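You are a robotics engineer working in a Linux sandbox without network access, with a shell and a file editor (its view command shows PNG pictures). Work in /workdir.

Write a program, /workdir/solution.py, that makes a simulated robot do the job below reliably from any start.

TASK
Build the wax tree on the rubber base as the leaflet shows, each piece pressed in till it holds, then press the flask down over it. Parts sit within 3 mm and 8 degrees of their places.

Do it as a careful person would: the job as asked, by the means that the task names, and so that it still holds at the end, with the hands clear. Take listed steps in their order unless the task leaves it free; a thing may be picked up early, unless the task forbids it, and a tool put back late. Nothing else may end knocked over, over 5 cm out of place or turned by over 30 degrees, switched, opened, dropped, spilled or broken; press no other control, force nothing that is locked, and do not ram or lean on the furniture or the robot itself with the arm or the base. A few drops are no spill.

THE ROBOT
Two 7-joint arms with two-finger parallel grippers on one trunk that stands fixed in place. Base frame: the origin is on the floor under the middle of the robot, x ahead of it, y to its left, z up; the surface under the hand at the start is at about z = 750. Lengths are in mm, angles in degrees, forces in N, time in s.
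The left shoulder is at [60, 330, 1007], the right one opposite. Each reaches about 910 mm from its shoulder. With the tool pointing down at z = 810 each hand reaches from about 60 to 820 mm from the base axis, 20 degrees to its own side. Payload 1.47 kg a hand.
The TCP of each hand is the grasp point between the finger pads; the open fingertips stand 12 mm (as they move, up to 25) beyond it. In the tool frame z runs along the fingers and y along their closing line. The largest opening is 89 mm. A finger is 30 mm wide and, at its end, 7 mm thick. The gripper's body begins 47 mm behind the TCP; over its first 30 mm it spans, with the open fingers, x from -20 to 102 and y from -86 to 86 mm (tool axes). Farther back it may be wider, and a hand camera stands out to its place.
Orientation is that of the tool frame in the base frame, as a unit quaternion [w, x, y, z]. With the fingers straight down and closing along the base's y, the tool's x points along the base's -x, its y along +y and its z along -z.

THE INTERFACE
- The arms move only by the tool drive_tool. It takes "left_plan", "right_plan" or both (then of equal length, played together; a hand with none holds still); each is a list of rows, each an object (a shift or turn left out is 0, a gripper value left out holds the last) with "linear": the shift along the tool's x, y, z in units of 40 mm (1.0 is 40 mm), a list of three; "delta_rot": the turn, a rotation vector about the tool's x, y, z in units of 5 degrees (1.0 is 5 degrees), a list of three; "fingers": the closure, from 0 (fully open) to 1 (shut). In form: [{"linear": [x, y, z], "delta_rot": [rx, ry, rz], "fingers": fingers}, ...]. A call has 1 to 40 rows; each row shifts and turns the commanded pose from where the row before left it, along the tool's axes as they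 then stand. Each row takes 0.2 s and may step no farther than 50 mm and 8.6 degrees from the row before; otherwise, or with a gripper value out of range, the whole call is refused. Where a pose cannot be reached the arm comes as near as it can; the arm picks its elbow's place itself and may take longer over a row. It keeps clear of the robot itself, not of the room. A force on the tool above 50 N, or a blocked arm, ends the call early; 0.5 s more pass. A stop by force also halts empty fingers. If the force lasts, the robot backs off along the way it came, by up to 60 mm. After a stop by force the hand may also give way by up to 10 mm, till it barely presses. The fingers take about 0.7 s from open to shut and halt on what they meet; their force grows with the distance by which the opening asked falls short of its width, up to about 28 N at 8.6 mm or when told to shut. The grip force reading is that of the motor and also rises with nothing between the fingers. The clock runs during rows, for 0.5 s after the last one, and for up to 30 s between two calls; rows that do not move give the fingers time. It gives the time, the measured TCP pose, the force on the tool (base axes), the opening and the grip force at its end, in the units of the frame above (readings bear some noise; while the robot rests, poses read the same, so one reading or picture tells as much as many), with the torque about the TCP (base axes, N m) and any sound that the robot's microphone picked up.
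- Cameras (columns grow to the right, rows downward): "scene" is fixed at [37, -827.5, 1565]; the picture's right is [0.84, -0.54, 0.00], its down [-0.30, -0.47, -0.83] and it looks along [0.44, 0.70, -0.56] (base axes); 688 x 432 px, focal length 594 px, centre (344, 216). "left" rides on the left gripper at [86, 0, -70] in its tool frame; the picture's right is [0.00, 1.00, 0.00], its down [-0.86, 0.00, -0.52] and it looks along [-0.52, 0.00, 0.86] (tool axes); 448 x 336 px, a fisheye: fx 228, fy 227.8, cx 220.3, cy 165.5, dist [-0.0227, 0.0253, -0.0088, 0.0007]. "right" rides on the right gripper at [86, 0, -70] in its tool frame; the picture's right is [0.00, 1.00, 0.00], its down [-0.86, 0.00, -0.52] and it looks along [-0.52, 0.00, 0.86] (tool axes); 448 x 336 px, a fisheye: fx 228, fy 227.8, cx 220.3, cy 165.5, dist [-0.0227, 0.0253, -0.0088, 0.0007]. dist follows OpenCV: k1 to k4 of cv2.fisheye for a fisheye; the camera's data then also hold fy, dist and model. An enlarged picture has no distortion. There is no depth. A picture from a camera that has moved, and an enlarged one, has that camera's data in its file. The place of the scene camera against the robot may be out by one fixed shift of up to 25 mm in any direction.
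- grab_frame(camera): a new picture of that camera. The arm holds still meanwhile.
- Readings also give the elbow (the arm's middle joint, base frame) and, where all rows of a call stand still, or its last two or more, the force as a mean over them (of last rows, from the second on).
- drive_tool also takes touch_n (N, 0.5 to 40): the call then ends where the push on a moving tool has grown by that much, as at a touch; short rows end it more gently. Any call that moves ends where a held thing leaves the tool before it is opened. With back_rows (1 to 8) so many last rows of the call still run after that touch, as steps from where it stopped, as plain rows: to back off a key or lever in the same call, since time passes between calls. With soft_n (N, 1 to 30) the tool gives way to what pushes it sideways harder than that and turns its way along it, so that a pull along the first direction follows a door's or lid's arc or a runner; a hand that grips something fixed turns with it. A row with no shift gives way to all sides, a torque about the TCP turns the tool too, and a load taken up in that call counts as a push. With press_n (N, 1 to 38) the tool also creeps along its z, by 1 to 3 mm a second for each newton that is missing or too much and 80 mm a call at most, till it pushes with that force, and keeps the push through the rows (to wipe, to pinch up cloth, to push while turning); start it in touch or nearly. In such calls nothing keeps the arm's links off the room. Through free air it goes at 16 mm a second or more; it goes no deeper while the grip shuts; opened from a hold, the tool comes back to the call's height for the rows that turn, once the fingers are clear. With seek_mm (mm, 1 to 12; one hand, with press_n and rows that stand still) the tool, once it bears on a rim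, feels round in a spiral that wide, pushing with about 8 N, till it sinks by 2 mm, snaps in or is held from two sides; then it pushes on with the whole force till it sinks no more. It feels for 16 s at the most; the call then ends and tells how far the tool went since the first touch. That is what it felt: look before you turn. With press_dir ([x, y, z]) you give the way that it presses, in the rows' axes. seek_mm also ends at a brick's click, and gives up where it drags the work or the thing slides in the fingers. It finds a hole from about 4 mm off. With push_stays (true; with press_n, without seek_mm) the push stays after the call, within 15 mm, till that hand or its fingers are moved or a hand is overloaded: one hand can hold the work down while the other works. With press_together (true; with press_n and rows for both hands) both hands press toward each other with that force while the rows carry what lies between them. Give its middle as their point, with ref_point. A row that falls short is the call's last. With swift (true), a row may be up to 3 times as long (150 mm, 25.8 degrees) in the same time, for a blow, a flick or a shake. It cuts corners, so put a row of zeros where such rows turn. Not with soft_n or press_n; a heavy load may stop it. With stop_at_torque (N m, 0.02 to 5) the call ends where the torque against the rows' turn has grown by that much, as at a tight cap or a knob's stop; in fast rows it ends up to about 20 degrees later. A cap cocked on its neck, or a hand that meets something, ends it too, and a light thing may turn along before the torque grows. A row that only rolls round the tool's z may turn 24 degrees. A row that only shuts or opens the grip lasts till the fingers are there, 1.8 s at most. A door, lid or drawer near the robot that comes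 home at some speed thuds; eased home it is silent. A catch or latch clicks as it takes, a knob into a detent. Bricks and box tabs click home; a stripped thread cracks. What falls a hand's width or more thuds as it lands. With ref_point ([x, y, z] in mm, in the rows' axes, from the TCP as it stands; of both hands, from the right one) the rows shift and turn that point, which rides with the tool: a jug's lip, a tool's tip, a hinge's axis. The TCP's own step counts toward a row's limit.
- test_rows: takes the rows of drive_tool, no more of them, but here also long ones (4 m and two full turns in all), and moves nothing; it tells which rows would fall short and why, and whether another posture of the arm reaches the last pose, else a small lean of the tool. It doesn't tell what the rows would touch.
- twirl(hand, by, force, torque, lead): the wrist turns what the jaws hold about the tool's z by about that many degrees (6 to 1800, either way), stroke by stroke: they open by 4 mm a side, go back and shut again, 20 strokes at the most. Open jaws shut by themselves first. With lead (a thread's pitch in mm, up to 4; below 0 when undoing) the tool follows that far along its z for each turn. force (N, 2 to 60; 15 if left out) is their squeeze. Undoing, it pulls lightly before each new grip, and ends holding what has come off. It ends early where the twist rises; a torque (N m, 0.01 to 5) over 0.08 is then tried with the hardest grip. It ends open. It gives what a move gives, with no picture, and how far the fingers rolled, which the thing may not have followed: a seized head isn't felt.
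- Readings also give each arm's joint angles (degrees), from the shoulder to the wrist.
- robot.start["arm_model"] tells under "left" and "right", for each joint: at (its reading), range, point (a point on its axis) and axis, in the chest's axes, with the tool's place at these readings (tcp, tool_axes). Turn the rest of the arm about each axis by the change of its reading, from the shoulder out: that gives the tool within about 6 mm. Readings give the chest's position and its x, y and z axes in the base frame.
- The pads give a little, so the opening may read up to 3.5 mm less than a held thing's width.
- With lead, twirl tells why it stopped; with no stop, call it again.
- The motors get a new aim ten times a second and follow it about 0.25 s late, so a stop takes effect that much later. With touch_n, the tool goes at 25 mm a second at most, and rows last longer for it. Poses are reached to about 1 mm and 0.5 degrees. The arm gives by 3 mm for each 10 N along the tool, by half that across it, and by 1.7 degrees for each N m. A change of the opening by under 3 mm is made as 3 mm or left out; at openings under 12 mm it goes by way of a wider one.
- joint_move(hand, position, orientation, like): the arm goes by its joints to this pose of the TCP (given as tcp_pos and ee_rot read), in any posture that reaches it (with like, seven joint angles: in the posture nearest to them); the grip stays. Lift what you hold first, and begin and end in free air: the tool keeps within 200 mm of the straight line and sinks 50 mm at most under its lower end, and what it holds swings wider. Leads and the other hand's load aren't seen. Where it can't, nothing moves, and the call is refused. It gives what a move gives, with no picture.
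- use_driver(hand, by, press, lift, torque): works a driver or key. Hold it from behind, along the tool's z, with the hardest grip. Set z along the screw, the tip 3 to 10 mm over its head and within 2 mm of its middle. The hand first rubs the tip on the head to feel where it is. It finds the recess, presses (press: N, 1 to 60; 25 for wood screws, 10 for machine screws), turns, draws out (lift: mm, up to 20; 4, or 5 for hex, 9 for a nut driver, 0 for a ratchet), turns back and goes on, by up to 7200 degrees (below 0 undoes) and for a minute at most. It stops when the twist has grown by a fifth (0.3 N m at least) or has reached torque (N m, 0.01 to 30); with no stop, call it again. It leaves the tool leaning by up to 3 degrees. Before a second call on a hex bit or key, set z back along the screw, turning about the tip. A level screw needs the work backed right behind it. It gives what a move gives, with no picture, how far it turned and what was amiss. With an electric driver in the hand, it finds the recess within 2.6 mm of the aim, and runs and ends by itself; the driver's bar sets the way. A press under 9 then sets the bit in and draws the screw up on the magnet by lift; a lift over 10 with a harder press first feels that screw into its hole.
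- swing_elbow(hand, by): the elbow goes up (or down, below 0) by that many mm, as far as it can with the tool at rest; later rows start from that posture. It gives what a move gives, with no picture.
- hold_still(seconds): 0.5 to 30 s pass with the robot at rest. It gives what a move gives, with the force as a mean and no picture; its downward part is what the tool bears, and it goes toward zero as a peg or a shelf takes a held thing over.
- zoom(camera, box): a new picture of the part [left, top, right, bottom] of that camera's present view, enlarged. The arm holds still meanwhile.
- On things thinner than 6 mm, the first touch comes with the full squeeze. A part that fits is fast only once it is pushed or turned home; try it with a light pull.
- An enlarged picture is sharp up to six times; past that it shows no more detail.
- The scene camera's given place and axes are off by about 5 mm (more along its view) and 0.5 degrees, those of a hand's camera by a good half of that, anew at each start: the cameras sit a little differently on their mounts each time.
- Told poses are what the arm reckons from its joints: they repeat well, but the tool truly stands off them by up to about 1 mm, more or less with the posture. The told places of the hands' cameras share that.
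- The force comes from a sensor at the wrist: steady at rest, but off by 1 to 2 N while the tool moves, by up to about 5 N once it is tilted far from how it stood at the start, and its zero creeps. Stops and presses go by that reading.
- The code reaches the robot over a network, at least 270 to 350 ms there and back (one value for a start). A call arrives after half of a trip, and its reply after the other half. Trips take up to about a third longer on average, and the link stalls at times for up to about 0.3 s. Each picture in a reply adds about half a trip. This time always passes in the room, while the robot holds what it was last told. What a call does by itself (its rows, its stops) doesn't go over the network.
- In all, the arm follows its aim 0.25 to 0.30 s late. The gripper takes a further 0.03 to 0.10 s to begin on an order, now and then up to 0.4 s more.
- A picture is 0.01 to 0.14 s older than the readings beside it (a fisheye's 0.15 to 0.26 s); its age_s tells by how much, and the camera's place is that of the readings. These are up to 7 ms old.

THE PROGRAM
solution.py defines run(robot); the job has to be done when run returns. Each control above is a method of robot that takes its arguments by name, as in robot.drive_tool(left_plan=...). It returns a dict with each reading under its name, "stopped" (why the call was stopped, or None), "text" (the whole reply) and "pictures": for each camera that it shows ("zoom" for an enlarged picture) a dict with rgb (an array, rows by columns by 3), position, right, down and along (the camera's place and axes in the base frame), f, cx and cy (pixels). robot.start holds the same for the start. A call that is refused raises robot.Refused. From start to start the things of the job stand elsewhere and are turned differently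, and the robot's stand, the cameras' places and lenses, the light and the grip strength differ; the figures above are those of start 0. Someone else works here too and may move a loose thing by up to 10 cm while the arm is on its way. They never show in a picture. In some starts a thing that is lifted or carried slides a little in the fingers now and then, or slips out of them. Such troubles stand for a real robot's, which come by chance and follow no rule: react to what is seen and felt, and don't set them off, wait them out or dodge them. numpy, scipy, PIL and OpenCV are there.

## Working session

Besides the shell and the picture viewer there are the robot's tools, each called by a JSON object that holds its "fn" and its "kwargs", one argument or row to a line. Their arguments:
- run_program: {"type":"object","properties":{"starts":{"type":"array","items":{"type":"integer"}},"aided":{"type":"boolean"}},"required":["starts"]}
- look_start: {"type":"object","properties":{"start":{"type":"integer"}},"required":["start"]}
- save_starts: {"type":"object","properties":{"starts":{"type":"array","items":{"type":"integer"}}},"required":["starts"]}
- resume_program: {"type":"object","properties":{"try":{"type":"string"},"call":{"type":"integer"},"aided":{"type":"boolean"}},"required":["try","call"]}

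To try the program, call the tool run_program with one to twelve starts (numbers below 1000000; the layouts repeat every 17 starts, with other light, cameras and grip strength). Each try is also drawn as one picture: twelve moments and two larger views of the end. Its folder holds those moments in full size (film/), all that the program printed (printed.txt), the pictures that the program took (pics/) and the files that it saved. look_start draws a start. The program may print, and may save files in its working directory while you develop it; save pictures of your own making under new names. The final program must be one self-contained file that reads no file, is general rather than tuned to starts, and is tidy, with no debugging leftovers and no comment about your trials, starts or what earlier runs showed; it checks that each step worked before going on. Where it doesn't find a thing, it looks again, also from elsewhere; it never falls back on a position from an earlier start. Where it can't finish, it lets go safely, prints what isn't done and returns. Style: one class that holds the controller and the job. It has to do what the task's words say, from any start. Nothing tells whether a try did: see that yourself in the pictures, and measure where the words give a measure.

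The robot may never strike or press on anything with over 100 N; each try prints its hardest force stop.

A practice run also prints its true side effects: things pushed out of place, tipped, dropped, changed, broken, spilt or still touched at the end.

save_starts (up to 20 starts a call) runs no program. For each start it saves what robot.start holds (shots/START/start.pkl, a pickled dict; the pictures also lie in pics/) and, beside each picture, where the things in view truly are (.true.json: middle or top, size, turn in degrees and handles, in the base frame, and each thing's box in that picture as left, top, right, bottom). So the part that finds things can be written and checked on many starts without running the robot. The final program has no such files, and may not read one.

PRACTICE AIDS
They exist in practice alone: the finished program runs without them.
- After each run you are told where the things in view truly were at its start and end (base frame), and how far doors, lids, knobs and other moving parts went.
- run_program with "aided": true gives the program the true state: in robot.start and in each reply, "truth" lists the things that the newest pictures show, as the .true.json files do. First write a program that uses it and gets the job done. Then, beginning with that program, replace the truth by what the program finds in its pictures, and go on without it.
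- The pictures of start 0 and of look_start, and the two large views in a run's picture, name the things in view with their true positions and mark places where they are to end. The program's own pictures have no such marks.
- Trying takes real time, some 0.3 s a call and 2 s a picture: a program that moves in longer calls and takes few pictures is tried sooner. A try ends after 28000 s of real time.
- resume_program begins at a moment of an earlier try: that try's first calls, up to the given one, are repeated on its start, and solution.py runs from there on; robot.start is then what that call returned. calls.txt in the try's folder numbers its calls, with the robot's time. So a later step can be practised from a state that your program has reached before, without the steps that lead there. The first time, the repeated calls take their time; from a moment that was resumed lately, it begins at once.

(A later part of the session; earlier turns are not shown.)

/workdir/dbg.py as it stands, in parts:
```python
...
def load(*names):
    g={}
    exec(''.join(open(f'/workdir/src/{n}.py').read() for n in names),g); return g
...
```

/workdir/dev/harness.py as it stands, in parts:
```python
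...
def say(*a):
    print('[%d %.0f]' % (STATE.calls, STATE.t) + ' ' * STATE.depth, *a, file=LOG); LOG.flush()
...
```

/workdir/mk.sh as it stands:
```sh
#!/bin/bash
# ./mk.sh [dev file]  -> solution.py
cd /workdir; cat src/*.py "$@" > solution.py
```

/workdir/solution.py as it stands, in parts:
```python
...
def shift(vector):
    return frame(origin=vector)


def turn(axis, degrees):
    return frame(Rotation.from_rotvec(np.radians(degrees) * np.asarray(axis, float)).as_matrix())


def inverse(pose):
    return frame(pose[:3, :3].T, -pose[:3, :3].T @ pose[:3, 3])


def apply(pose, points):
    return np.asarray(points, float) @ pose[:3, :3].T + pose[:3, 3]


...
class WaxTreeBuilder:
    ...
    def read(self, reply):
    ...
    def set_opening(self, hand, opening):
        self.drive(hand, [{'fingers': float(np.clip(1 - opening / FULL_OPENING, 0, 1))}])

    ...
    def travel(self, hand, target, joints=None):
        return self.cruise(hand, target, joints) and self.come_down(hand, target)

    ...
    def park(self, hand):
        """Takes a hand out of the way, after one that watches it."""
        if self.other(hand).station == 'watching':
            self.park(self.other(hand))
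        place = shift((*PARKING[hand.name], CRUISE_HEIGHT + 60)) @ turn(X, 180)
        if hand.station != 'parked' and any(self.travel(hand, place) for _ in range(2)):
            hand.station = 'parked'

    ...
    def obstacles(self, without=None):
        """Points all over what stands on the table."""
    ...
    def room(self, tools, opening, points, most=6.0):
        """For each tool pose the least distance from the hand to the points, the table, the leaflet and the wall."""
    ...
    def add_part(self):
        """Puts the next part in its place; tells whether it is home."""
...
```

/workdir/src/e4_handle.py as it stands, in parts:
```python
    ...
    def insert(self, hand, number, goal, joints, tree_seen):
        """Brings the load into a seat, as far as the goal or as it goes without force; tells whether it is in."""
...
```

```bash
cd /workdir; cat src/e1_control.py src/e2_map.py
```

```text
# ---------------------------------------------------------------- the controller and the job

BUILD_ORDER = ['base', 'stem', 'red tier', *['band'] * 5, 'yellow tier', *['signet'] * 5, 'dome', 'flask']
CUPS = [apply(turn(Z, yaw), CUP_CIRCLE * X) + (CUP_HEIGHT - PEG_DEPTH) * Z for yaw in (0, 72, -72, 144, -144)]
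# For each part the earlier one that bears it, and its place on that.
SEATS = [None, (0, 7.5 * Z), (0, 37.5 * Z), *((2, cup) for cup in CUPS), (2, 46.4 * Z), *((8, cup) for cup in CUPS),
         (8, (46.2 - PEG_DEPTH) * Z), (0, 8 * Z)]
# How far each kind of part goes into its seat.
DEPTHS = {'stem': 16.5, 'red tier': 10, 'yellow tier': 10, 'flask': 13, **dict.fromkeys(RINGS, PEG_DEPTH)}
# How far above its seat a part stands before it is pressed in.
LOOSE = 1.2
# How far above a seat's mouth a part is lined up with it.
HOVER = 2.5
# A finger's corner sinks to the table in a thin ring, but only so much below its aim where it would jam.
HOOKING = {'band': 0.5, 'stem': 2}
# How freely a load shifts and turns between the pads, along the tool's axes, by what they have hold of.
PLAY = {'faces': (1, 0.1, 1, 2, 3, 0.3), 'wall': (1, 0.3, 1, 0.7, 2, 1), 'round': (1, 0.3, 1, 3, 3, 3)}
# The opening at which both fingertips stand on the flask's rim.
STRADDLE = 74.0
RIM_OPENING = 17.0
TREE_HEIGHT = 165.0
CRUISE_HEIGHT = TABLE + 215
LOOK_HEIGHT = TABLE + 320
SURVEY_HEIGHT = TABLE + 330
PARKING = {'left': (330, 370), 'right': (240, -560)}
# Camera places (x, y) and elevations from which the whole table shows.
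SURVEY = {'right': [(620, -180, 87), (450, -180, 105)],
          'left': [(620, 90, 87), (450, 90, 105), (450, 360, 105), (620, 360, 87)]}
SURVEY_OFFSETS = [(0, 0, 0), (45, -70, -30), (-40, 70, -30)]
# Where on the table both hands work with ease.
WORK_SPOT = (500, 100)
DOWNWARD = np.array([turn(Z, yaw) @ turn(X, 180) for yaw in range(0, 360, 45)])
ATTEMPTS = 20
TOUCH = 3.0
SEATING = 5.0
BUMP = 10.0
# The force that takes each kind of part home, and by how much the last push is harder.
PRESSES = {'red tier': 24, 'yellow tier': 24, 'flask': 22, **dict.fromkeys(['stem', *RINGS], 15)}
HARDER = 1.35
# Under a push a cup bends outward by so many degrees.
BEND = 2.0
TREE_MATCH = 0.4
LEAST_EASE = 2.0
LEAST_ROOM = 0.4
LEAST_SCORE = {'black': 0.3, 'red': 0.25, 'yellow': 0.22, 'green': 0.25, 'blue': 0.1, 'pink': 0.25, 'grey': 0.35}


class WaxTreeBuilder:
    """Drives both arms, keeps track of what lies on the table, and does the job."""

    def __init__(self, robot):
        self.robot = robot
        self.hands = [Record(name=name, side=side, arm=read_arm(robot.start, name), lens=robot.start['pictures'][name], mount=np.eye(4),
                             bias=np.zeros(3), balance=np.ones(3), calibrated=False, load=None, station=None)
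                      for name, side in (('left', 1), ('right', -1))]
        self.wall = 480.0
        self.front = 620.0
        self.leaflet = None
        self.wood = np.zeros(MAP.shape[:2])
        self.things = []
        self.tree = None
        self.snags = []
        self.snapped = False
        self.random = np.random.default_rng(0)
        self.read(robot.start)

    # ------------------------------------------------------------ moving

    def other(self, hand):
        return self.hands[hand is self.hands[0]]

    def read(self, reply):
        for hand in self.hands:
            if f'{hand.name}_tcp_pos' in reply:
                rotation = Rotation.from_quat(np.roll(reply[f'{hand.name}_ee_rot'], -1)).as_matrix()
                hand.pose = frame(rotation, reply[f'{hand.name}_tcp_pos'])
                hand.joints = np.array(reply[f'{hand.name}_joint angles'])
                hand.opening = reply[f'{hand.name}_opening']
                hand.force = np.array(reply[f'{hand.name}_contact_force'])
        self.snapped |= 'snap' in str(reply.get('heard'))
        return reply

    def drive(self, hand, rows, **options):
        return self.read(self.robot.drive_tool(**{f'{hand.name}_plan': rows}, **options))

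    def glide(self, hand, *targets, step=35.0, **options):
        """Moves the tool along straight lines; tells whether it went all the way."""
        rows = rows_through([hand.pose, *targets], step) + [{'linear': [0, 0, 0]}]
        return not any(self.drive(hand, rows[first:first + 40], **options)['stopped'] for first in range(0, len(rows), 40))

    def set_opening(self, hand, opening):
        self.drive(hand, [{'fingers': float(np.clip(1 - opening / FULL_OPENING, 0, 1))}])

    def extremes(self, hand, pose):
        """The outermost points of the hand and its load at a tool pose."""
        points = hand_corners(pose[None], hand.opening)[0]
        return np.vstack([points, apply(pose @ hand.load.grip, hand.load.shape.points)]) if hand.load else points

    def gate(self, hand, pose):
        """A pose in free air over the given one, drawn in from the leaflet, the wall and the end of the reach."""
        outward = (pose[:3, 3] - 250 * pose[:3, 2] - hand.arm.points[0]) * [1, 1, 0]
        spot = pose[:3, 3] - unit(outward) * max(np.linalg.norm(outward) - 560, 0)
        spread = self.extremes(hand, pose) - pose[:3, 3]
        spot[2] = max(spot[2], CRUISE_HEIGHT - spread[:, 2].min())
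        return frame(pose[:3, :3], np.minimum(spot, [self.front, self.wall - max(spread[:, 1].max() + 55, 140), np.inf]))

    def swing(self, hand, target, joints, splits=3):
        """Goes by the joints to a pose in free air; by halves where the way would dip, stray or is refused."""
        like = solve_arm(hand.arm, target[None], [joints])[0][0]
        path = np.linspace(hand.joints, like, 11)
        links, _, tools = arm_chain(hand.arm, path)
        points, elbow = np.vstack([self.extremes(hand, tool) for tool in tools]), links[:, 3, 1]
        off_wall = elbow.max() < max(self.wall - ELBOW_ROOM, elbow[0], elbow[-1]) + 5
        clear = off_wall and points[:, 2].min() > CRUISE_HEIGHT - 30 and np.all(points[:, :2] < [self.front + 110, self.wall - 20])
        if clear or not splits:
            quaternion = np.roll(Rotation.from_matrix(target[:3, :3]).as_quat(), 1)
            try:
                return not self.read(self.robot.joint_move(hand=hand.name, position=target[:3, 3].tolist(),
                                                           orientation=quaternion.tolist(), like=like.tolist()))['stopped']
            except self.robot.Refused:
                if not splits:
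                    return False
        halfway = self.gate(hand, tools[5])
        posture = path[5] if off_wall else postures(hand.arm, halfway[None], self.wall)[0][0]
        return self.swing(hand, halfway, posture, splits - 1) and self.swing(hand, target, like, splits - 1)

    def cruise(self, hand, target, joints=None):
        """Goes up and across to the gate of a pose, in the posture that leads down to those joint angles."""
        if joints is None:
            joints = postures(hand.arm, target[None], self.wall)[0][0]
        leave, hand.station = self.gate(hand, hand.pose), None
        risen = np.abs(difference(hand.pose, leave)).max() < 5 or self.glide(hand, between(hand.pose, leave), leave)
        return risen and self.swing(hand, self.gate(hand, target), joints)

    def come_down(self, hand, target):
        """Goes from its gate to a pose, with care where things may be in the way."""
        if self.extremes(hand, target)[:, 2].min() > TABLE + FLASK_LENGTH + 20:
            return self.glide(hand, between(target, hand.pose), target)
        return self.glide(hand, between(target, hand.pose)) and self.glide(hand, target, touch_n=BUMP)

    def travel(self, hand, target, joints=None):
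        return self.cruise(hand, target, joints) and self.come_down(hand, target)

    def lower(self, hand, distance, step=0.7, force=TOUCH):
        """Lowers the hand gently by that far at the most; tells whether it touched something."""
        count = int(np.clip(np.ceil(distance / step), 1, 38))
        rows = [{'linear': (-hand.pose[2, :3] * distance / count / 40).tolist()}] * count
        return bool(self.drive(hand, rows, touch_n=force)['stopped'])

    def park(self, hand):
        """Takes a hand out of the way, after one that watches it."""
        if self.other(hand).station == 'watching':
            self.park(self.other(hand))
        place = shift((*PARKING[hand.name], CRUISE_HEIGHT + 60)) @ turn(X, 180)
        if hand.station != 'parked' and any(self.travel(hand, place) for _ in range(2)):
            hand.station = 'parked'

    # ------------------------------------------------------------ looking

    def look(self, hand, spot, size):
        """An enlarged picture, so many mm wide, round a spot."""
        lens = hand.lens
        local = apply(inverse(hand.pose @ CAMERA), spot)
        outward = np.radians(angle_between(local, Z)) * local[:2] / (np.linalg.norm(local[:2]) + 1e-9)
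        half = np.clip(lens['f'] * np.arctan(size / 2 / np.linalg.norm(local)), 28, 160)
        middle = np.clip([lens['cx'], lens['cy']] + lens['f'] * outward, half, lens['rgb'].shape[1::-1] - half)
        box = np.int32(np.r_[middle - half, middle + half]).tolist()
        picture = self.robot.zoom(camera=hand.name, box=box)['pictures']['zoom']
        axes = Rotation.from_matrix(np.c_[picture['right'], picture['down'], picture['along']]).as_matrix()
        # A picture's data tell the hand's pose more finely than the readings do, but with a bias against them.
        told = frame(axes, picture['position']) @ inverse(CAMERA)
        hand.bias += 0.4 * ((told - hand.pose)[:3, 3] - hand.bias)
        hand.pose = shift(-hand.bias) @ told
        view = make_view(picture, hand.pose @ CAMERA @ hand.mount, hand.balance)
        view.tool = hand.pose
        screen_off(view, hand_screens(view.tool, hand.opening, 6) + hand_screens(self.other(hand).pose, self.other(hand).opening))
        if hand.load and hand.load.by_faces:
            view.screens += [(view.tool @ turn(Z, yaw), (-40, hand.opening / 2 - 0.7, 0), (40, hand.opening / 2 + 1, 40)) for yaw in (0, 180)]
        return view

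    def calibrate(self, hand):
        """Balances the camera's colours on the table, and finds its place on the hand from the fingertips."""
        view = self.look(hand, apply(hand.pose @ CAMERA, 300 * Z), 600)
        spots = at_height(view, pixel_grid(view), TABLE)
        red, blue = np.median(view.hue[(np.abs(spots[..., 0] - 580) < 90) & view.free], axis=0)
        hand.balance = hand.balance / 3 / np.array([red, 1 - red - blue, blue])
        self.set_opening(hand, 20)
        view = self.look(hand, apply(hand.pose, 12 * Z), 70)
        view.screens, view.doubt, told = [], 3.0, view.pose
        fit([body([(finger_shape(hand.opening), np.eye(4))], view.tool, 0)], [view], (4, 3, 2, 1.2, 0.7, 0.5))
        hand.mount = hand.mount @ inverse(told) @ view.pose
        hand.calibrated = True

    def leaflet_screens(self):
        return [] if self.leaflet is None else [(self.leaflet @ turn(Y, LEAFLET_LEAN), *LEAFLET_BOX)]

    def fixed_screens(self):
        """The leaflet and the tree: what shows there is no loose part."""
        standing = [(shape, self.tree.pose @ pose) for shape, pose in self.tree.parts[1:]] if self.tree else []
        standing += [(thing.shape, thing.pose) for thing in self.things if thing.seat]
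        return self.leaflet_screens() + [(pose, shape.points.min(axis=0) - 4, shape.points.max(axis=0) + 4) for shape, pose in standing]

    def sightings(self, view, flask):
        """The loose things that a view shows."""
        screen_off(view, self.fixed_screens())
        wanted = self.wanted()
        colours = {SHAPES[kind].colour for kind in wanted if kind in RESTING}
        seen = [recognise(view, colour, patch) for colour in sorted(colours) for patch in patches(view, colour)]
        seen += [find_flask(view)] if flask else []
        seen += [find_base(view)] if 'base' in wanted else []
        return [thing for thing in seen if thing.kind in wanted and thing.score > LEAST_SCORE[thing.shape.colour]]

    def wanted(self):
        """The kinds of the parts that are still loose."""
        return BUILD_ORDER[len(self.tree.parts) if self.tree else 0:]

    def sweep(self, offset):
        """Pictures of the whole table."""
        views = []
        for hand in self.hands[::-1]:
            self.park(self.other(hand))
            for x, y, elevation in SURVEY[hand.name]:
                eye = np.minimum(np.add((x, y, SURVEY_HEIGHT), offset), [np.inf, self.wall - 120, np.inf])
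                self.travel(hand, gaze_pose(eye, 0, elevation))
                if not hand.calibrated:
                    self.calibrate(hand)
                self.set_opening(hand, FULL_OPENING)
                views.append(self.look(hand, apply(hand.pose @ CAMERA, 300 * Z), 600))
        return views

    def survey(self):
        """Makes the map anew, and looks again from elsewhere while a part is missing from it."""
        views, seen, known = [], [], self.things
        for offset in SURVEY_OFFSETS:
            latest = self.sweep(offset + self.random.uniform(-20, 20, 3) * bool(known))
            views += latest
            self.leaflet = find_leaflet(views)
            if self.leaflet is not None:
                self.front = apply(self.leaflet, [(0, -LEAFLET_WIDTH / 2, 0), (0, LEAFLET_WIDTH / 2, 0)])[:, 0].min() - 50
            seen += [thing for view in latest for thing in self.sightings(view, flask=True)]
            self.wall = find_wall(views)
            wood, shown = np.sum([wood_in(view) for view in views], axis=0)
            self.wood = wood / np.maximum(shown, 1)
            self.things = [thing for thing in known if thing.seat]
            for thing in sorted(seen, key=lambda thing: -thing.score) + known:
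                alike = [other for other in self.things if other.shape.colour == thing.shape.colour]
                if (sum(other.kind == thing.kind for other in alike) < self.wanted().count(thing.kind)
                        and all(np.linalg.norm((middle(other) - middle(thing))[:2]) > 22 for other in alike)):
                    self.things.append(thing)
            if len(self.things) == len(self.wanted()):
                return

    def refresh(self, view, flask):
        """Renews the part of the map that a view shows."""
        def shown(thing, margin):
            pixels = project(view, apply(thing.pose, thing.shape.skin[::10]))[0]
            return in_picture(view, pixels, margin).all() and sample(np.float32(view.free), pixels).mean() > 0.7

        def outdated(thing):
            if thing.kind == 'flask' or thing.seat:
                return flask and not thing.seat
            return shown(thing, 25) or any(other.shape.colour == thing.shape.colour
                                           and np.linalg.norm(middle(other) - middle(thing)) < 20 for other in seen)

        seen = [thing for thing in self.sightings(view, flask) if shown(thing, 0)]
        self.things = seen + [thing for thing in self.things if not outdated(thing)]
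        wood, cells = wood_in(view)
        self.wood[cells] = wood[cells]
        for thing in seen:
            self.settle(thing, view)

    def on_board(self, thing):
        cell = np.clip(np.round((middle(thing) - MAP[0, 0])[:2] / MAP_CELL), 0, np.array(MAP.shape[:2]) - 1)
        return board_cells(self.wood)[tuple(np.int32(cell))]

    def settle(self, thing, view):
        """Slides a thing along the line of sight, if that is steep, till it rests on the table or a board, where it nearly does."""
        rests = TABLE + (5 if thing.kind == 'band' and thing.pose[2, 2] > 0.7 else BOARD_HEIGHT) * self.on_board(thing)
        if 'tier' in thing.kind:
            rests = TABLE + BOARD_HEIGHT * (lowest(thing) > TABLE + BOARD_HEIGHT / 2)
            if abs(rests - lowest(thing)) > 5 or 5 < angle_between(thing.pose[:3, 2], Z) < 45:
                return
        ray = middle(thing) - view.pose[:3, 3]
        ray = ray if angle_between(ray, -Z) < 65 else Z
        thing.pose = shift(ray * (rests - lowest(thing)) / ray[2]) @ thing.pose

    def best_lookout(self, hand, tools, merit):
        """Of these poses for looking, the best that is in reach and clear of everything, with its joint angles."""
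        other = self.other(hand)
        joints, comfort = postures(hand.arm, tools, self.wall)
        (own, radii), (others, _) = arm_balls(hand.arm, joints), arm_balls(other.arm, other.joints[None])
        apart = (np.linalg.norm(own[:, :, None] - others, axis=3) - radii[:, None] - radii).min(axis=(1, 2))
        merit = merit + np.minimum(comfort, 15) + 0.1 * np.minimum(apart, 70) - 0.02 * np.abs(joints - hand.joints).max(axis=1)
        merit[(comfort < 0) | (apart < 20) | (self.room(tools, FULL_OPENING, self.obstacles(), 30) < 25)] = -np.inf
        return (tools[merit.argmax()], joints[merit.argmax()]) if np.isfinite(merit.max()) else None

    def go_and_look(self, hand, tools, merit):
        lookout = self.best_lookout(hand, tools, merit)
        if not (lookout and self.travel(hand, *lookout)):
            return False
        if not hand.load and hand.opening < FULL_OPENING - 5:
            self.set_opening(hand, FULL_OPENING)
        return True

    def overlook(self, hand, spot, aside=0):
        """Takes the hand's camera to a place over a spot, at least so far aside; tells whether it could."""
        eyes = [(np.array([*spot[:2], LOOK_HEIGHT]) - apply(turn(Z, azimuth), away * X), azimuth)
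                for away in (0, 60, 130, 200) if away >= aside for azimuth in range(0, 360, 30)]
        tools = np.array([gaze_pose(eye, azimuth, 90 - angle_between(spot - eye, -Z)) for eye, azimuth in eyes])
        merit = self.random.uniform(0, 8 * self.snags_at(spot), len(eyes)) - 0.05 * np.linalg.norm([eye - spot for eye, _ in eyes], axis=1)
        return self.go_and_look(hand, tools, merit)

    def watch(self, hand, tool):
        """Takes the other hand's camera to where it will see the lower end of this hand's load, with the tool there."""
        spot, things = apply(tool @ hand.load.grip, 4 * Z), cKDTree(self.obstacles())
        own_sight, tools, merit = unit(spot - (tool @ CAMERA)[:3, 3]), [], []
        for azimuth, elevation in itertools.product(range(0, 360, 15), (22, 32, 42)):
            way = (turn(Z, azimuth) @ turn(Y, elevation))[:3, 0]
            ray = spot - np.arange(4, 200, 3)[:, None] * way
            gap = min(things.query(ray)[0].min(), clearance(tool[None], hand.opening, ray)[0], 6)
            across = np.linalg.norm(np.cross(way, own_sight))
            if gap < 2.5 or across < 0.5:
                continue
            for distance, (aside, steeper) in itertools.product((240, 310, 390), ((0, 0), (0, 15), (-28, 8), (28, 8))):
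                tools.append(gaze_pose(spot - distance * way, azimuth + aside + 180, 180 - elevation - steeper))
                merit.append(2 * gap + 10 * across + 15 * abs(way @ tool[:3, 1]) - 0.04 * distance - 0.2 * elevation - 0.1 * abs(aside))
        if tools and self.go_and_look(self.other(hand), np.array(tools), np.array(merit)):
            self.other(hand).station = 'watching'

    def obstacles(self, without=None):
        """Points all over what stands on the table."""
        clouds = [apply(thing.pose, thing.shape.skin) for thing in self.things if thing is not without]
        boards = board_cells(self.wood)
        rims = boards & ~(cv2.erode(np.uint8(boards), np.ones((3, 3))) > 0)
        clouds += [MAP[boards]] + [MAP[rims] - depth * Z for depth in (4, 8, 12)]
        if self.tree:
            clouds += [apply(self.tree.pose @ pose, shape.skin) for shape, pose in self.tree.parts]
        return np.vstack(clouds)

    def room(self, tools, opening, points, most=6.0):
        """For each tool pose the least distance from the hand to the points, the table, the leaflet and the wall."""
        corners = hand_corners(tools, opening, first=3)
        least = np.minimum(corners[..., 2] - TABLE - 3, self.wall - 15 - corners[..., 1]).min(axis=1)
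        if self.leaflet is not None:
            face = apply(inverse(self.leaflet @ turn(Y, LEAFLET_LEAN)), hand_corners(tools, opening))
            margins = np.where(np.arange(face.shape[1]) < face.shape[1] - corners.shape[1], 2, 10)
            least = np.minimum(least, np.maximum(-margins - face[..., 0], np.abs(face[..., 1]) - LEAFLET_WIDTH / 2 - 60).min(axis=1))
        near = np.linalg.norm(points - tools[:, :3, 3].mean(axis=0), axis=1) < 330 + np.ptp(tools[:, :3, 3], axis=0).max()
        free = least > 0
        least[free] = np.minimum(least[free], clearance(tools[free], opening, points[near], most))
        return least
```

```bash
cd /workdir; cat src/d_grasp.py src/d_arm.py
```

```text
# ---------------------------------------------------------------- grasps

RINGS = ('band', 'signet', 'dome')
# The thickness by which a standing ring is held, and the heights on it that the fingertips may have.
FACES = {'band': (5.4, (21, 24, 27)), 'signet': (9.9, (25, 28)), 'dome': (12.0, (24, 27))}
# A lying ring may lean to one side, and slips under a fingertip that is farther than this from the table.
LOW_SIDES = {'signet': 0.7, 'dome': 1.4}
# How far the hand leans back when it works with its fingers' corners.
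LEANS = (45, 55, 64)


def lowest(thing):
    return apply(thing.pose, thing.shape.points)[:, 2].min()


def stands(thing):
    return abs(thing.pose[2, 2]) > 0.7


def on_edge(ring):
    return abs(ring.pose[2, 0]) < 0.5


def release_opening(width):
    return max(width + 4, LEAST_OPENING)


def room_merit(room):
    return 3 * np.sqrt(np.clip(room, 0, 4))


def grasp_record(tool, spot, width, merit, spare=7.0, rests=False):
    """A grasp: the fingers come with so much to spare, and rest on what the thing lies on or not."""
    return Record(tool=tool, spot=spot, width=width, opening=max(width + spare, LEAST_OPENING), merit=merit, rests=rests)


def low_grasps(thing, height, width, rolls, pitches, offsets, spare=7.0):
    """Grasps of a lying thing at a height on its axis, with the fingertips beside it on the table.

    At no roll the camera is over the thing's upper end; a pitch above zero takes the camera down.
    """
    found, spot = [], apply(thing.pose, height * Z)
    rise = spot[2] - lowest(thing)
    for roll, pitch, across in itertools.product(rolls, pitches, offsets):
        forward = apply(turn(Z, roll), unit(thing.pose[:3, 2] * [1, 1, 0]))
        sine, cosine = np.sin(np.radians(pitch)), np.cos(np.radians(pitch))
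        gap = FINGER_HALF_WIDTH * abs(sine) - across * sine
        if gap < min(rise - 0.8, LOW_SIDES.get(thing.kind, rise)):
            tool = grip_pose(spot, np.cross(forward, Z), -cosine * Z - sine * forward, width, (rise - gap) / cosine, across)
            merit = min(rise - gap, 3) - 0.015 * across ** 2 - 0.04 * abs(wrapped(roll, 180)) - 0.03 * abs(pitch)
            found.append(grasp_record(tool, spot, width, merit, spare, rests=True))
    return found


def top_grasps(thing, width, heights, yaws, pitches, offsets=(0,), spare=5.0):
    """Grasps of a standing thing from above, with the fingertips at one of these heights on it."""
    found = []
    for yaw, height, pitch, across in itertools.product(yaws, heights, pitches, offsets):
        axes = thing.pose @ shift((height + 6) * Z) @ turn(Z, yaw) @ turn(Y, pitch)
        tool = grip_pose(axes[:3, 3], axes[:3, 1], -axes[:3, 2], width, 6, across)
        merit = 5 - 0.1 * abs(pitch) - 0.2 * (height - heights[0]) - 0.03 * across ** 2
        found.append(grasp_record(tool, axes[:3, 3], width, merit, spare))
    return found


def flask_grasps(thing, slants):
    """Grasps of the flask's wall at either end, one finger inside and one outside; a slant is a pitch, a depth and an offset."""
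    found = []
    for end, yaw in itertools.product(thing.pose @ FLASK_ENDS, range(0, 360, 15)):
        place = end @ turn(Z, yaw) @ shift((FLASK_RADIUS - 1.8, 0, 10))
        for side, sign, (pitch, depth, across) in itertools.product((1, -1), (1, -1), slants):
            tool = grip_pose(place[:3, 3], side * place[:3, 0], (place @ turn(X, sign * pitch))[:3, 2], 4, depth, -side * sign * across)
            found.append(grasp_record(tool, place[:3, 3], 4, 4 - 0.1 * pitch + 2 * max(place[2, 0], abs(place[2, 2])), spare=16))
    return found


def grasps(thing):
    """The ways to take a thing so that it can be set upright."""
    if thing.kind == 'flask':
        return flask_grasps(thing, [(0, 12, 0), (15, 12, 0)])
    if thing.kind in RINGS:
        if stands(thing):
            return top_grasps(thing, *FACES[thing.kind], (90, -90), (0, -15, 15, 30), (0, -4, 4, -8, 8))
        rolls = (0, -45, 45) if thing.kind == 'band' else (0, -12, 12, -24, 24)
        return low_grasps(thing, RING_CENTRE, 2 * RING_RADIUS, rolls, (0, 3, 6, 12), (0, -4, 4, -7, 7, 10))
    if stands(thing):
        return top_grasps(thing, 12.7, (19, 22) if thing.kind == 'stem' else (22, 27), range(0, 360, 12), (0, 15, 30), spare=10)
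    if thing.kind == 'stem':
        return low_grasps(thing, 25, 12.6, (0,), (24, 28, 32, 35), (5, 7, 9, 11))
    return low_grasps(thing, 30, 12.6, (0,), (10, 20, 30), (0, 5, 9))


def rough_grasps(thing):
    """More ways to take a thing, good enough to move it to a better place."""
    if thing.kind == 'flask':
        return flask_grasps(thing, [(30, 4, 4.6), (45, 5.7, 10.3)])
    if stands(thing):
        return top_grasps(thing, 20, (20,), (0, 180), (0, 15, 30, 45), (0, -6, 6)) if thing.kind in RINGS else []
    pitches, offsets = (0, 15, 28, -12, -24, -36), (0, -6, 6, -9, 9, -11)
    if thing.kind in RINGS:
        return low_grasps(thing, RING_CENTRE, 2 * RING_RADIUS, range(0, 360, 45 if thing.kind == 'band' else 15), pitches, offsets)
    return low_grasps(thing, 23 if thing.kind == 'stem' else 30, 12.6, (0, 180, -15, 15, 165, 195), pitches, offsets, spare=12)


def end_grasps(thing):
    """Grasps of the lying stem from end to end, to get it out of a tight place."""
    if stands(thing) or thing.kind != 'stem':
        return []
    return low_grasps(thing, 20, 40, (90, -90), (0, 15, 28, -15, -30), (0, -6, 6, -10, 10))


def on_corner(opening, lean):
    """The tool pose that leans back by so much, camera up and pointing along -x, with its fingers' lower corners at the origin."""
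    return turn(Y, 180 + lean) @ shift((FINGER_HALF_WIDTH, 0, -fingertip(opening)))


def corner_grasps(thing):
    """Grasps of a lying ring between the fingers' corners, which reach far out and into tight places."""
    if stands(thing) or thing.kind not in RINGS:
        return []
    spot, width = apply(thing.pose, RING_CENTRE * Z), 2 * RING_RADIUS
    return [grasp_record(shift([*spot[:2], lowest(thing) + 1]) @ turn(Z, yaw) @ shift((36 - lean) / 6 * X) @ on_corner(width, lean),
                         spot, width, -0.05 * lean - abs(wrapped(yaw - heading(thing.pose[:3, 2]), 180)) / 20, rests=True)
            for lean in LEANS for yaw in heading(thing.pose[:3, 2]) + np.arange(0, 360, 10)]


def rim_grasps(pose):
    """Tool poses that have the rim of the base at that pose between the fingers' corners, with the hand low and clear of the tree."""
    return np.array([pose @ turn(Z, yaw) @ shift((47, 0, 10)) @ turn(Z, side) @ shift(3 * X) @ on_corner(8, 62)
                     for yaw in range(0, 360, 6) for side in (90, -90)])


def hooks(thing, way):
    """Tool poses that have one finger's corner in a ring's bore, or behind the lying stem's top, to draw it along a way.

    The other finger is beside the thing, clear of a ring's peg.
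    """
    spot, yaws = apply(thing.pose, RING_CENTRE * Z), range(0, 360, 10)
    if thing.kind == 'stem':
        spot, yaws = spot + 5 * Z - 4 * unit(way), heading(way) + np.array([0, -10, 10, -20, 20])
    return np.array([shift(spot) @ turn(Z, yaw) @ shift(side * (LEAST_OPENING + FINGER_THICKNESS) / 2 * Y) @ on_corner(LEAST_OPENING, lean)
                     for lean, yaw, side in itertools.product(LEANS, yaws, (1, -1)) if side * turn(Z, yaw)[:, 1] @ thing.pose[:, 2] > -0.5])


def pushers(ring):
    """Tool poses that have the fingertips, flat side on, at the top of a ring that stands on its edge."""
    place = shift([*apply(ring.pose, RING_CENTRE * Z)[:2], TABLE + 16]) @ turn(Z, heading(ring.pose[:3, 0]))
    return np.array([place @ turn(Z, yaw) @ turn(Y, 180 + pitch) @ shift(-fingertip(LEAST_OPENING) * Z)
                     for yaw in (90, -90) for pitch in (0, 25, -25)])


# ---------------------------------------------------------------- gripper and arm

FULL_OPENING = 88.8
# The fingers go to smaller openings than this by way of a wider one.
LEAST_OPENING = 12.5
# Shut fingers that are farther apart than this have something between them.
EMPTY = 1.8
FINGER_HALF_WIDTH = 16.0
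FINGER_THICKNESS = 6.5
ELBOW_ROOM = 135.0
CAMERA = frame(np.c_[Y, unit([-0.8558, 0, -0.5174]), unit([-0.5174, 0, 0.8558])], (86.2, 0, -70))
HAND_BALLS = np.array([(0, 0, -260, 65), (0, 0, -190, 65), (0, 0, -120, 65), (88, 0, -85, 42),
                       (0, 45, -45, 40), (0, -45, -45, 40), (0, 40, 0, 25), (0, -40, 0, 25)])


def fingertip(opening):
    """How far the fingertips stand beyond the TCP; they swing on 55 mm links."""
    return np.sqrt(55 ** 2 - (opening / 2 - 8.93) ** 2) - 30.04


def finger_shape(opening):
    """The two fingers' ends as a hand camera sees them."""
    tip, pieces = fingertip(opening), []
    for half, corner, short, inner, outer in ((15, 4, 0.7, 0.25, 1), (17.2, 4, 1.2, 1, 6.4), (9.4, 9.4, 7.2, 6.4, 13.4)):
        rim = [(half - corner + corner * np.cos(a), tip - short - corner + corner * np.sin(a))
               for a in np.linspace(0, np.pi / 2, 5)] + [(half, tip - 36)]
        slab = np.array([(side * x, opening / 2 + y, z) for side in (1, -1) for x, z in rim for y in (inner, outer)])
        pieces += [slab, slab * [1, -1, 1]]
    return solid('black', pieces, skin=np.zeros((0, 3)))


def gripper_boxes(opening):
    """Boxes (low, high) round the +y half of the hand, the finger first; the bulky ones have room to spare."""
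    tip, gap = fingertip(opening), opening / 2
    return np.array([
        [(-FINGER_HALF_WIDTH, gap, tip - 48), (FINGER_HALF_WIDTH, gap + FINGER_THICKNESS, tip)],
        [(-6, gap, tip - 48), (6, gap + 13.4, tip - 6.5)],
        [(-9.5, gap, tip - 48), (9.5, gap + 13.4, tip - 10)],
        [(-20, gap, -55), (20, gap + 24, tip - 34)],
        [(-14, 0, -85), (14, gap + 52, -18)],
        [(-28, 0, -100), (30, 56, -42)],
        [(-66, 0, -135), (0, 26, -66)],
        [(-46, 0, -160), (46, 54, -80)],
        [(62, 0, -112), (116, 26, -52)],
        [(0, 0, -160), (95, 14, -90)],
        [(-58, 0, -305), (58, 58, -145)]], float)


def hand_screens(tool, opening, count=None):
    """The first so many of the hand's boxes, from the fingers back, as screens that hide what lies behind them."""
    boxes = gripper_boxes(opening)[:count]
    boxes[4, 0, 1], boxes[5, 1] = opening / 2, (20, 90, -47)
    boxes += np.array([[-0.7], [0.7]])
    return [(tool, np.minimum(*box * side), np.maximum(*box * side)) for box in boxes for side in ([1, 1, 1], [1, -1, 1])]


def clearance(tools, opening, points, most=15.0):
    """For each tool pose the least distance from the hand to the points; below zero where they meet."""
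    boxes = gripper_boxes(opening)
    middles, halves = np.float32(boxes.mean(axis=1)), np.float32(boxes[:, 1] - boxes[:, 0]) / 2
    points = np.float32(points)
    least = np.full(len(tools), most)
    for index, tool in enumerate(np.float32(tools)):
        local = (points - tool[:3, 3]) @ tool[:3, :3]
        local[:, 1] = np.abs(local[:, 1])
        near = (local[:, 2] < 25 + most) & (local[:, 1] < opening / 2 + 60 + most) & (np.abs(local[:, 0] - 25) < 91 + most)
        if near.any():
            beyond = np.abs(local[near, None] - middles) - halves
            distance = np.linalg.norm(np.maximum(beyond, 0), axis=2) + np.minimum(beyond.max(axis=2), 0)
            least[index] = min(most, distance.min())
    return least


def hand_corners(tools, opening, first=0):
    """The corners of the hand's boxes, from the given box on, for each tool pose."""
    corners = np.vstack([box_corners((low[0], -high[1], low[2]), high) for low, high in gripper_boxes(opening)[first:]])
    return corners @ tools[:, :3, :3].transpose(0, 2, 1) + tools[:, None, :3, 3]


def grip_pose(spot, closing, pointing, opening, depth, across=0.0):
    """The tool pose that has the spot between the pads: so deep behind the tips, so far off their middle."""
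    pointing = unit(pointing - closing * (pointing @ closing))
    side = np.cross(closing, pointing)
    return frame(np.c_[side, closing, pointing], spot - across * side - (fingertip(opening) - depth) * pointing)


def gaze_pose(eye, azimuth, elevation):
    """The tool pose that puts the hand's camera at a place, upright and looking down by the elevation."""
    return shift(eye) @ turn(Z, azimuth) @ turn(Y, elevation) @ frame(np.c_[-Y, -Z, X]) @ inverse(CAMERA)


def rows_through(poses, step):
    """The rows of a plan that leads along straight lines from the first pose through the others, so many mm at a time."""
    rows = []
    for pose, target in zip(poses, poses[1:]):
        change = difference(pose, target)
        count = int(max(np.linalg.norm(change[:3]) / step, np.linalg.norm(change[3:]) / 7)) + 1
        for done in range(count):
            along, about = (change / count).reshape(2, 3) @ nudged(pose, change * done / count)[:3, :3]
            rows.append({'linear': (along / 40).tolist(), 'delta_rot': (about / 5).tolist()})
    return rows


def read_arm(start, side):
    model = start['arm_model'][side]
    chest = frame(np.array(start['chest axes']).T, start['chest position'])
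    axes = np.array(model['axis']) @ chest[:3, :3].T
    limits = np.array(model['range']) + [20, -20]
    limits[1], limits[3], limits[5, 0] = (-100, 100), (28, 172), 3
    return Record(zero=np.array(model['at']), limits=limits, points=apply(chest, model['point']),
                  axes=axes / np.linalg.norm(axes, axis=1)[:, None],
                  tool=chest @ frame(Rotation.from_matrix(np.array(model['tool_axes']).T).as_matrix(), model['tcp']))


def arm_chain(arm, joints):
    """For rows of joint angles: a point on each joint's axis, the axes, and the tool's pose."""
    count = len(joints)
    rotation, origin = np.tile(np.eye(3), (count, 1, 1)), np.zeros((count, 3))
    points, axes = np.zeros((2, count, 7, 3))
    for k, angle in enumerate(np.radians(joints - arm.zero).T):
        points[:, k], axes[:, k] = rotation @ arm.points[k] + origin, rotation @ arm.axes[k]
        cross = np.cross(np.eye(3), arm.axes[k])
        rotation = rotation @ (np.eye(3) + np.sin(angle)[:, None, None] * cross
                               + (1 - np.cos(angle))[:, None, None] * (cross @ cross))
        origin = points[:, k] - rotation @ arm.points[k]
    tools = np.tile(np.eye(4), (count, 1, 1))
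    tools[:, :3, :3], tools[:, :3, 3] = rotation @ arm.tool[:3, :3], rotation @ arm.tool[:3, 3] + origin
    return points, axes, tools


def arm_balls(arm, joints):
    """For rows of joint angles the middles of balls that enclose the arm and its hand, and their radii."""
    points, _, tools = arm_chain(arm, joints)
    links = [np.linspace(points[:, start], points[:, end], 5, axis=1) for start, end in ((1, 3), (3, 4))]
    hand = HAND_BALLS[:, :3] @ tools[:, :3, :3].transpose(0, 2, 1) + tools[:, None, :3, 3]
    return np.concatenate([*links, hand], axis=1), np.r_[[75] * 10, HAND_BALLS[:, 3]]


def solve_arm(arm, tools, seeds, rounds=30):
    """Joint angles near the seeds for each tool pose, and whether they reach it.  The last joint may overrun."""
    joints = np.array(seeds, float)
    freedom = np.array([1, 1, 0.3, 1, 1, 1])
    for _ in range(rounds):
        points, axes, now = arm_chain(arm, joints)
        miss = np.c_[tools[:, :3, 3] - now[:, :3, 3], 250 * (tools[:, :3, 2] - now[:, :3, 2])]
        slope = np.concatenate([np.cross(axes, now[:, None, :3, 3] - points),
                                250 * np.cross(axes, now[:, None, :3, 2])], axis=2)[:, :6] * freedom[:, None]
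        step = np.linalg.solve(slope @ slope.transpose(0, 2, 1) + 100 * np.eye(6), slope @ miss[..., None])[..., 0]
        step = np.degrees(step) * freedom
        joints[:, :6] += step * np.minimum(1, 20 / (np.abs(step).max(axis=1, keepdims=True) + 1e-9))
        joints[:, :6] = np.clip(joints[:, :6], *arm.limits[:6].T)
    _, axes, now = arm_chain(arm, joints)
    have, want = now[:, :3, 0], tools[:, :3, 0]
    joints[:, 6] += np.degrees(np.arctan2(np.sum(np.cross(have, want) * axes[:, 6], axis=1), np.sum(have * want, axis=1)))
    return joints, np.linalg.norm(miss, axis=1) < 2


def ease(arm, joints, wall):
    """How comfortable postures are: about the degrees left to the nearest limit, less near the table, the wall or a shoulder."""
    points = arm_chain(arm, joints)[0]
    margin = np.minimum(joints - arm.limits[:, 0], arm.limits[:, 1] - joints).min(axis=1)
    elbow, wrist = points[:, 3], points[:, 5]
    own, other = (np.linalg.norm(wrist[:, :2] - arm.points[0, :2] * [1, side], axis=1) for side in (1, -1))
    room = np.min([elbow[:, 2] - 1050, wrist[:, 2] - TABLE - 95, wall - ELBOW_ROOM - elbow[:, 1], wall - 95 - wrist[:, 1],
                   own - 150, other - 280], axis=0)
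    return np.minimum(np.minimum(margin, room / 2), 25) - 0.02 * (np.abs(joints[:, 2]) + np.abs(joints[:, 4]))


def postures(arm, tools, wall):
    """The most comfortable elbow-up posture for each tool pose, and its ease (far below zero if out of reach)."""
    toward = tools[:, :3, 3] - 200 * tools[:, :3, 2] - arm.points[0]
    bearing = np.sign(arm.axes[0, 2]) * np.degrees(np.arctan2(toward[:, 1], toward[:, 0]))
    starts = np.array([(-0.6 * swivel, 10, swivel, 110, roll, 40, 0) for swivel in (-45, 0, 45) for roll in (-70, 0, 70)])
    seeds = starts + bearing[:, None, None] * np.eye(7)[0]
    joints, reached = solve_arm(arm, np.repeat(tools, len(starts), axis=0), seeds.reshape(-1, 7))
    joints[:, 6] = wrapped(joints[:, 6])
    comfort = np.where(reached, ease(arm, joints, wall), -1000).reshape(len(tools), -1)
    return joints.reshape(len(tools), -1, 7)[np.arange(len(tools)), comfort.argmax(axis=1)], comfort.max(axis=1)
```

```bash
cd /workdir; sed -n 218,240p src/e3_plan.py; sed -n 1,50p src/e4_handle.py
cat > dev/moat.py <<'EOF'

MOST_SNAGS = 30
def experiment(b):
    dropped = set(); insert = b.insert
    def dropping(hand, number, goal, joints, tree_seen):
        kind = hand.load.kind
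        if kind in dropped or kind not in ('stem', 'band'):
            return insert(hand, number, goal, joints, tree_seen)
        dropped.add(kind)
        tool = goal @ inverse(hand.load.grip)
        best = None
        for yaw in range(36, 396, 72):
            spot = apply(b.tree.pose @ turn(Z, yaw), 33 * X + (45 if kind == 'stem' else 60) * Z)
            t = shift(spot - goal[:3, 3]) @ tool
            r = b.room(t[None], 30, b.obstacles())[0]
            if best is None or r > best[0]: best = r, t
        b.travel(hand, best[1], joints)
        b.set_opening(hand, 30)
        say('RES dropped', kind)
        return False
    b.insert = dropping
    for _ in range(4):
        if not b.add_part():
            say('RES failed'); break
    say('RES parts', len(b.tree.parts))
    for hand in b.hands: b.park(hand)
EOF
./mk.sh dev/harness.py dev/moat.py; python3 -c "import ast;ast.parse(open('solution.py').read())"
```

```text
        points = self.obstacles(without=thing)
        spots = np.array([(x, y, TABLE) for x in np.arange(self.near_edge(), min(660, self.front), 20) for y in range(-200, 330, 20)])
        merit = np.minimum(self.gaps(spots, points), 85) - 0.05 * np.linalg.norm(spots[:, :2] - WORK_SPOT, axis=1)
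        merit[np.linalg.norm((spots - middle(thing))[:, :2], axis=1) < 30] -= 25
        poses = FLASK_ENDS if thing.kind == 'flask' else [shift([*-middle(thing)[:2], -lowest(thing)]) @ thing.pose]
        goals = []
        for _ in range(3):
            spot = spots[merit.argmax()]
            merit[np.linalg.norm(spots - spot, axis=1) < 70] = -np.inf
            goals += [shift(spot) @ turn(Z, yaw) @ pose for yaw in range(0, 360, 30) for pose in poses]
        goals = np.array(goals)
        if thing.kind == 'flask' or stands(thing):
            return goals
        grasp = max(grasps(thing), key=lambda grasp: grasp.merit - 5 * grasp.tool[2, 0])
        comfort = self.ease_of_taking(goals @ inverse(thing.pose) @ grasp.tool, grasp.opening, points)
        return goals[comfort >= min(comfort.max(), 10)]

    # ------------------------------------------------------------ watching the work

    def held_body(self, hand, doubt, slip=np.eye(4)):
        """The hand's load, after a slip between the pads, as a body that may have slid or swung by so much more."""
        load = hand.load
        play = np.array(PLAY['faces' if load.by_faces else 'wall' if load.kind == 'flask' else 'round'])
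        return body([(sunk(load.shape, load.sunk), shift(-load.spot) @ load.sure_grip)], hand.pose @ shift(load.spot) @ slip,
                    doubt * play, hand.pose[:3, :3])

    def holds(self, hand):
        return hand.load is not None and hand.opening > hand.load.width / 2

    def foot(self, hand):
        """Where the load's lower end is, as seen from the base."""
        return (inverse(self.tree.pose) @ hand.pose @ hand.load.grip)[:3, 3]

    def note_grip(self, hand, held, views):
        """Notes the load's fitted pose, after a wider search if it fits badly; tells whether the load was found.

        One view tells distance poorly, so later fits start from what two views or a clear slide have shown.
        To the hand's own camera a ring that is held by its faces shows too little of itself, the flask's lower
        edge blends with the base's rim close by, and a ring that has swung by a quarter turn looks nearly as before.
        """
        load, slips = hand.load, []
        unclear = np.linalg.norm(self.foot(hand)) < 100 if load.kind == 'flask' else load.by_faces and len(views) == 1
        if unclear or not self.holds(hand):
            return self.holds(hand)
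        if held.match < 0.5 and len(views) > 1:
            slips += [shift((x, 0, z)) for x in (-7, 0, 7) for z in (-16, -8, 0, 8)]
        if held.match < 0.93 and load.kind in RINGS and not (load.by_faces or load.sunk):
            slips += [turn(Y, swing) for swing in (-90, 90, 180)]
        least = max(held.support, 0) + held.count * (0.15 if load.by_faces else 0.08)
        for guess in (self.held_body(hand, np.array([4, 1.5, 4, 1.5, 4, 1.5]), slip) for slip in slips):
            fit([guess, body(self.tree.parts, self.tree.pose, 0)], views, narrowing(8))
            if guess.support > least:
                held, least = guess, guess.support
        if held.support <= 0 or held.match < 0.3:
            return False
        load.grip = inverse(hand.pose) @ held.pose @ held.parts[0][1]
        if len(views) > 1 or np.abs(difference(load.sure_grip, load.grip) / [2, 2, 2, 3, 3, 3]).max() > 1:
            load.sure_grip = load.grip
        return True

    def examine(self, hand):
        """Finds how the load sits between the fingers, as far as that shows; tells whether it is still there."""
        load = hand.load
        if self.holds(hand) and not load.by_faces:
            view = self.look(hand, apply(hand.pose @ load.grip, load.shape.middle), 3 * load.shape.middle[2] + 10)
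            held = self.held_body(hand, 1)
```

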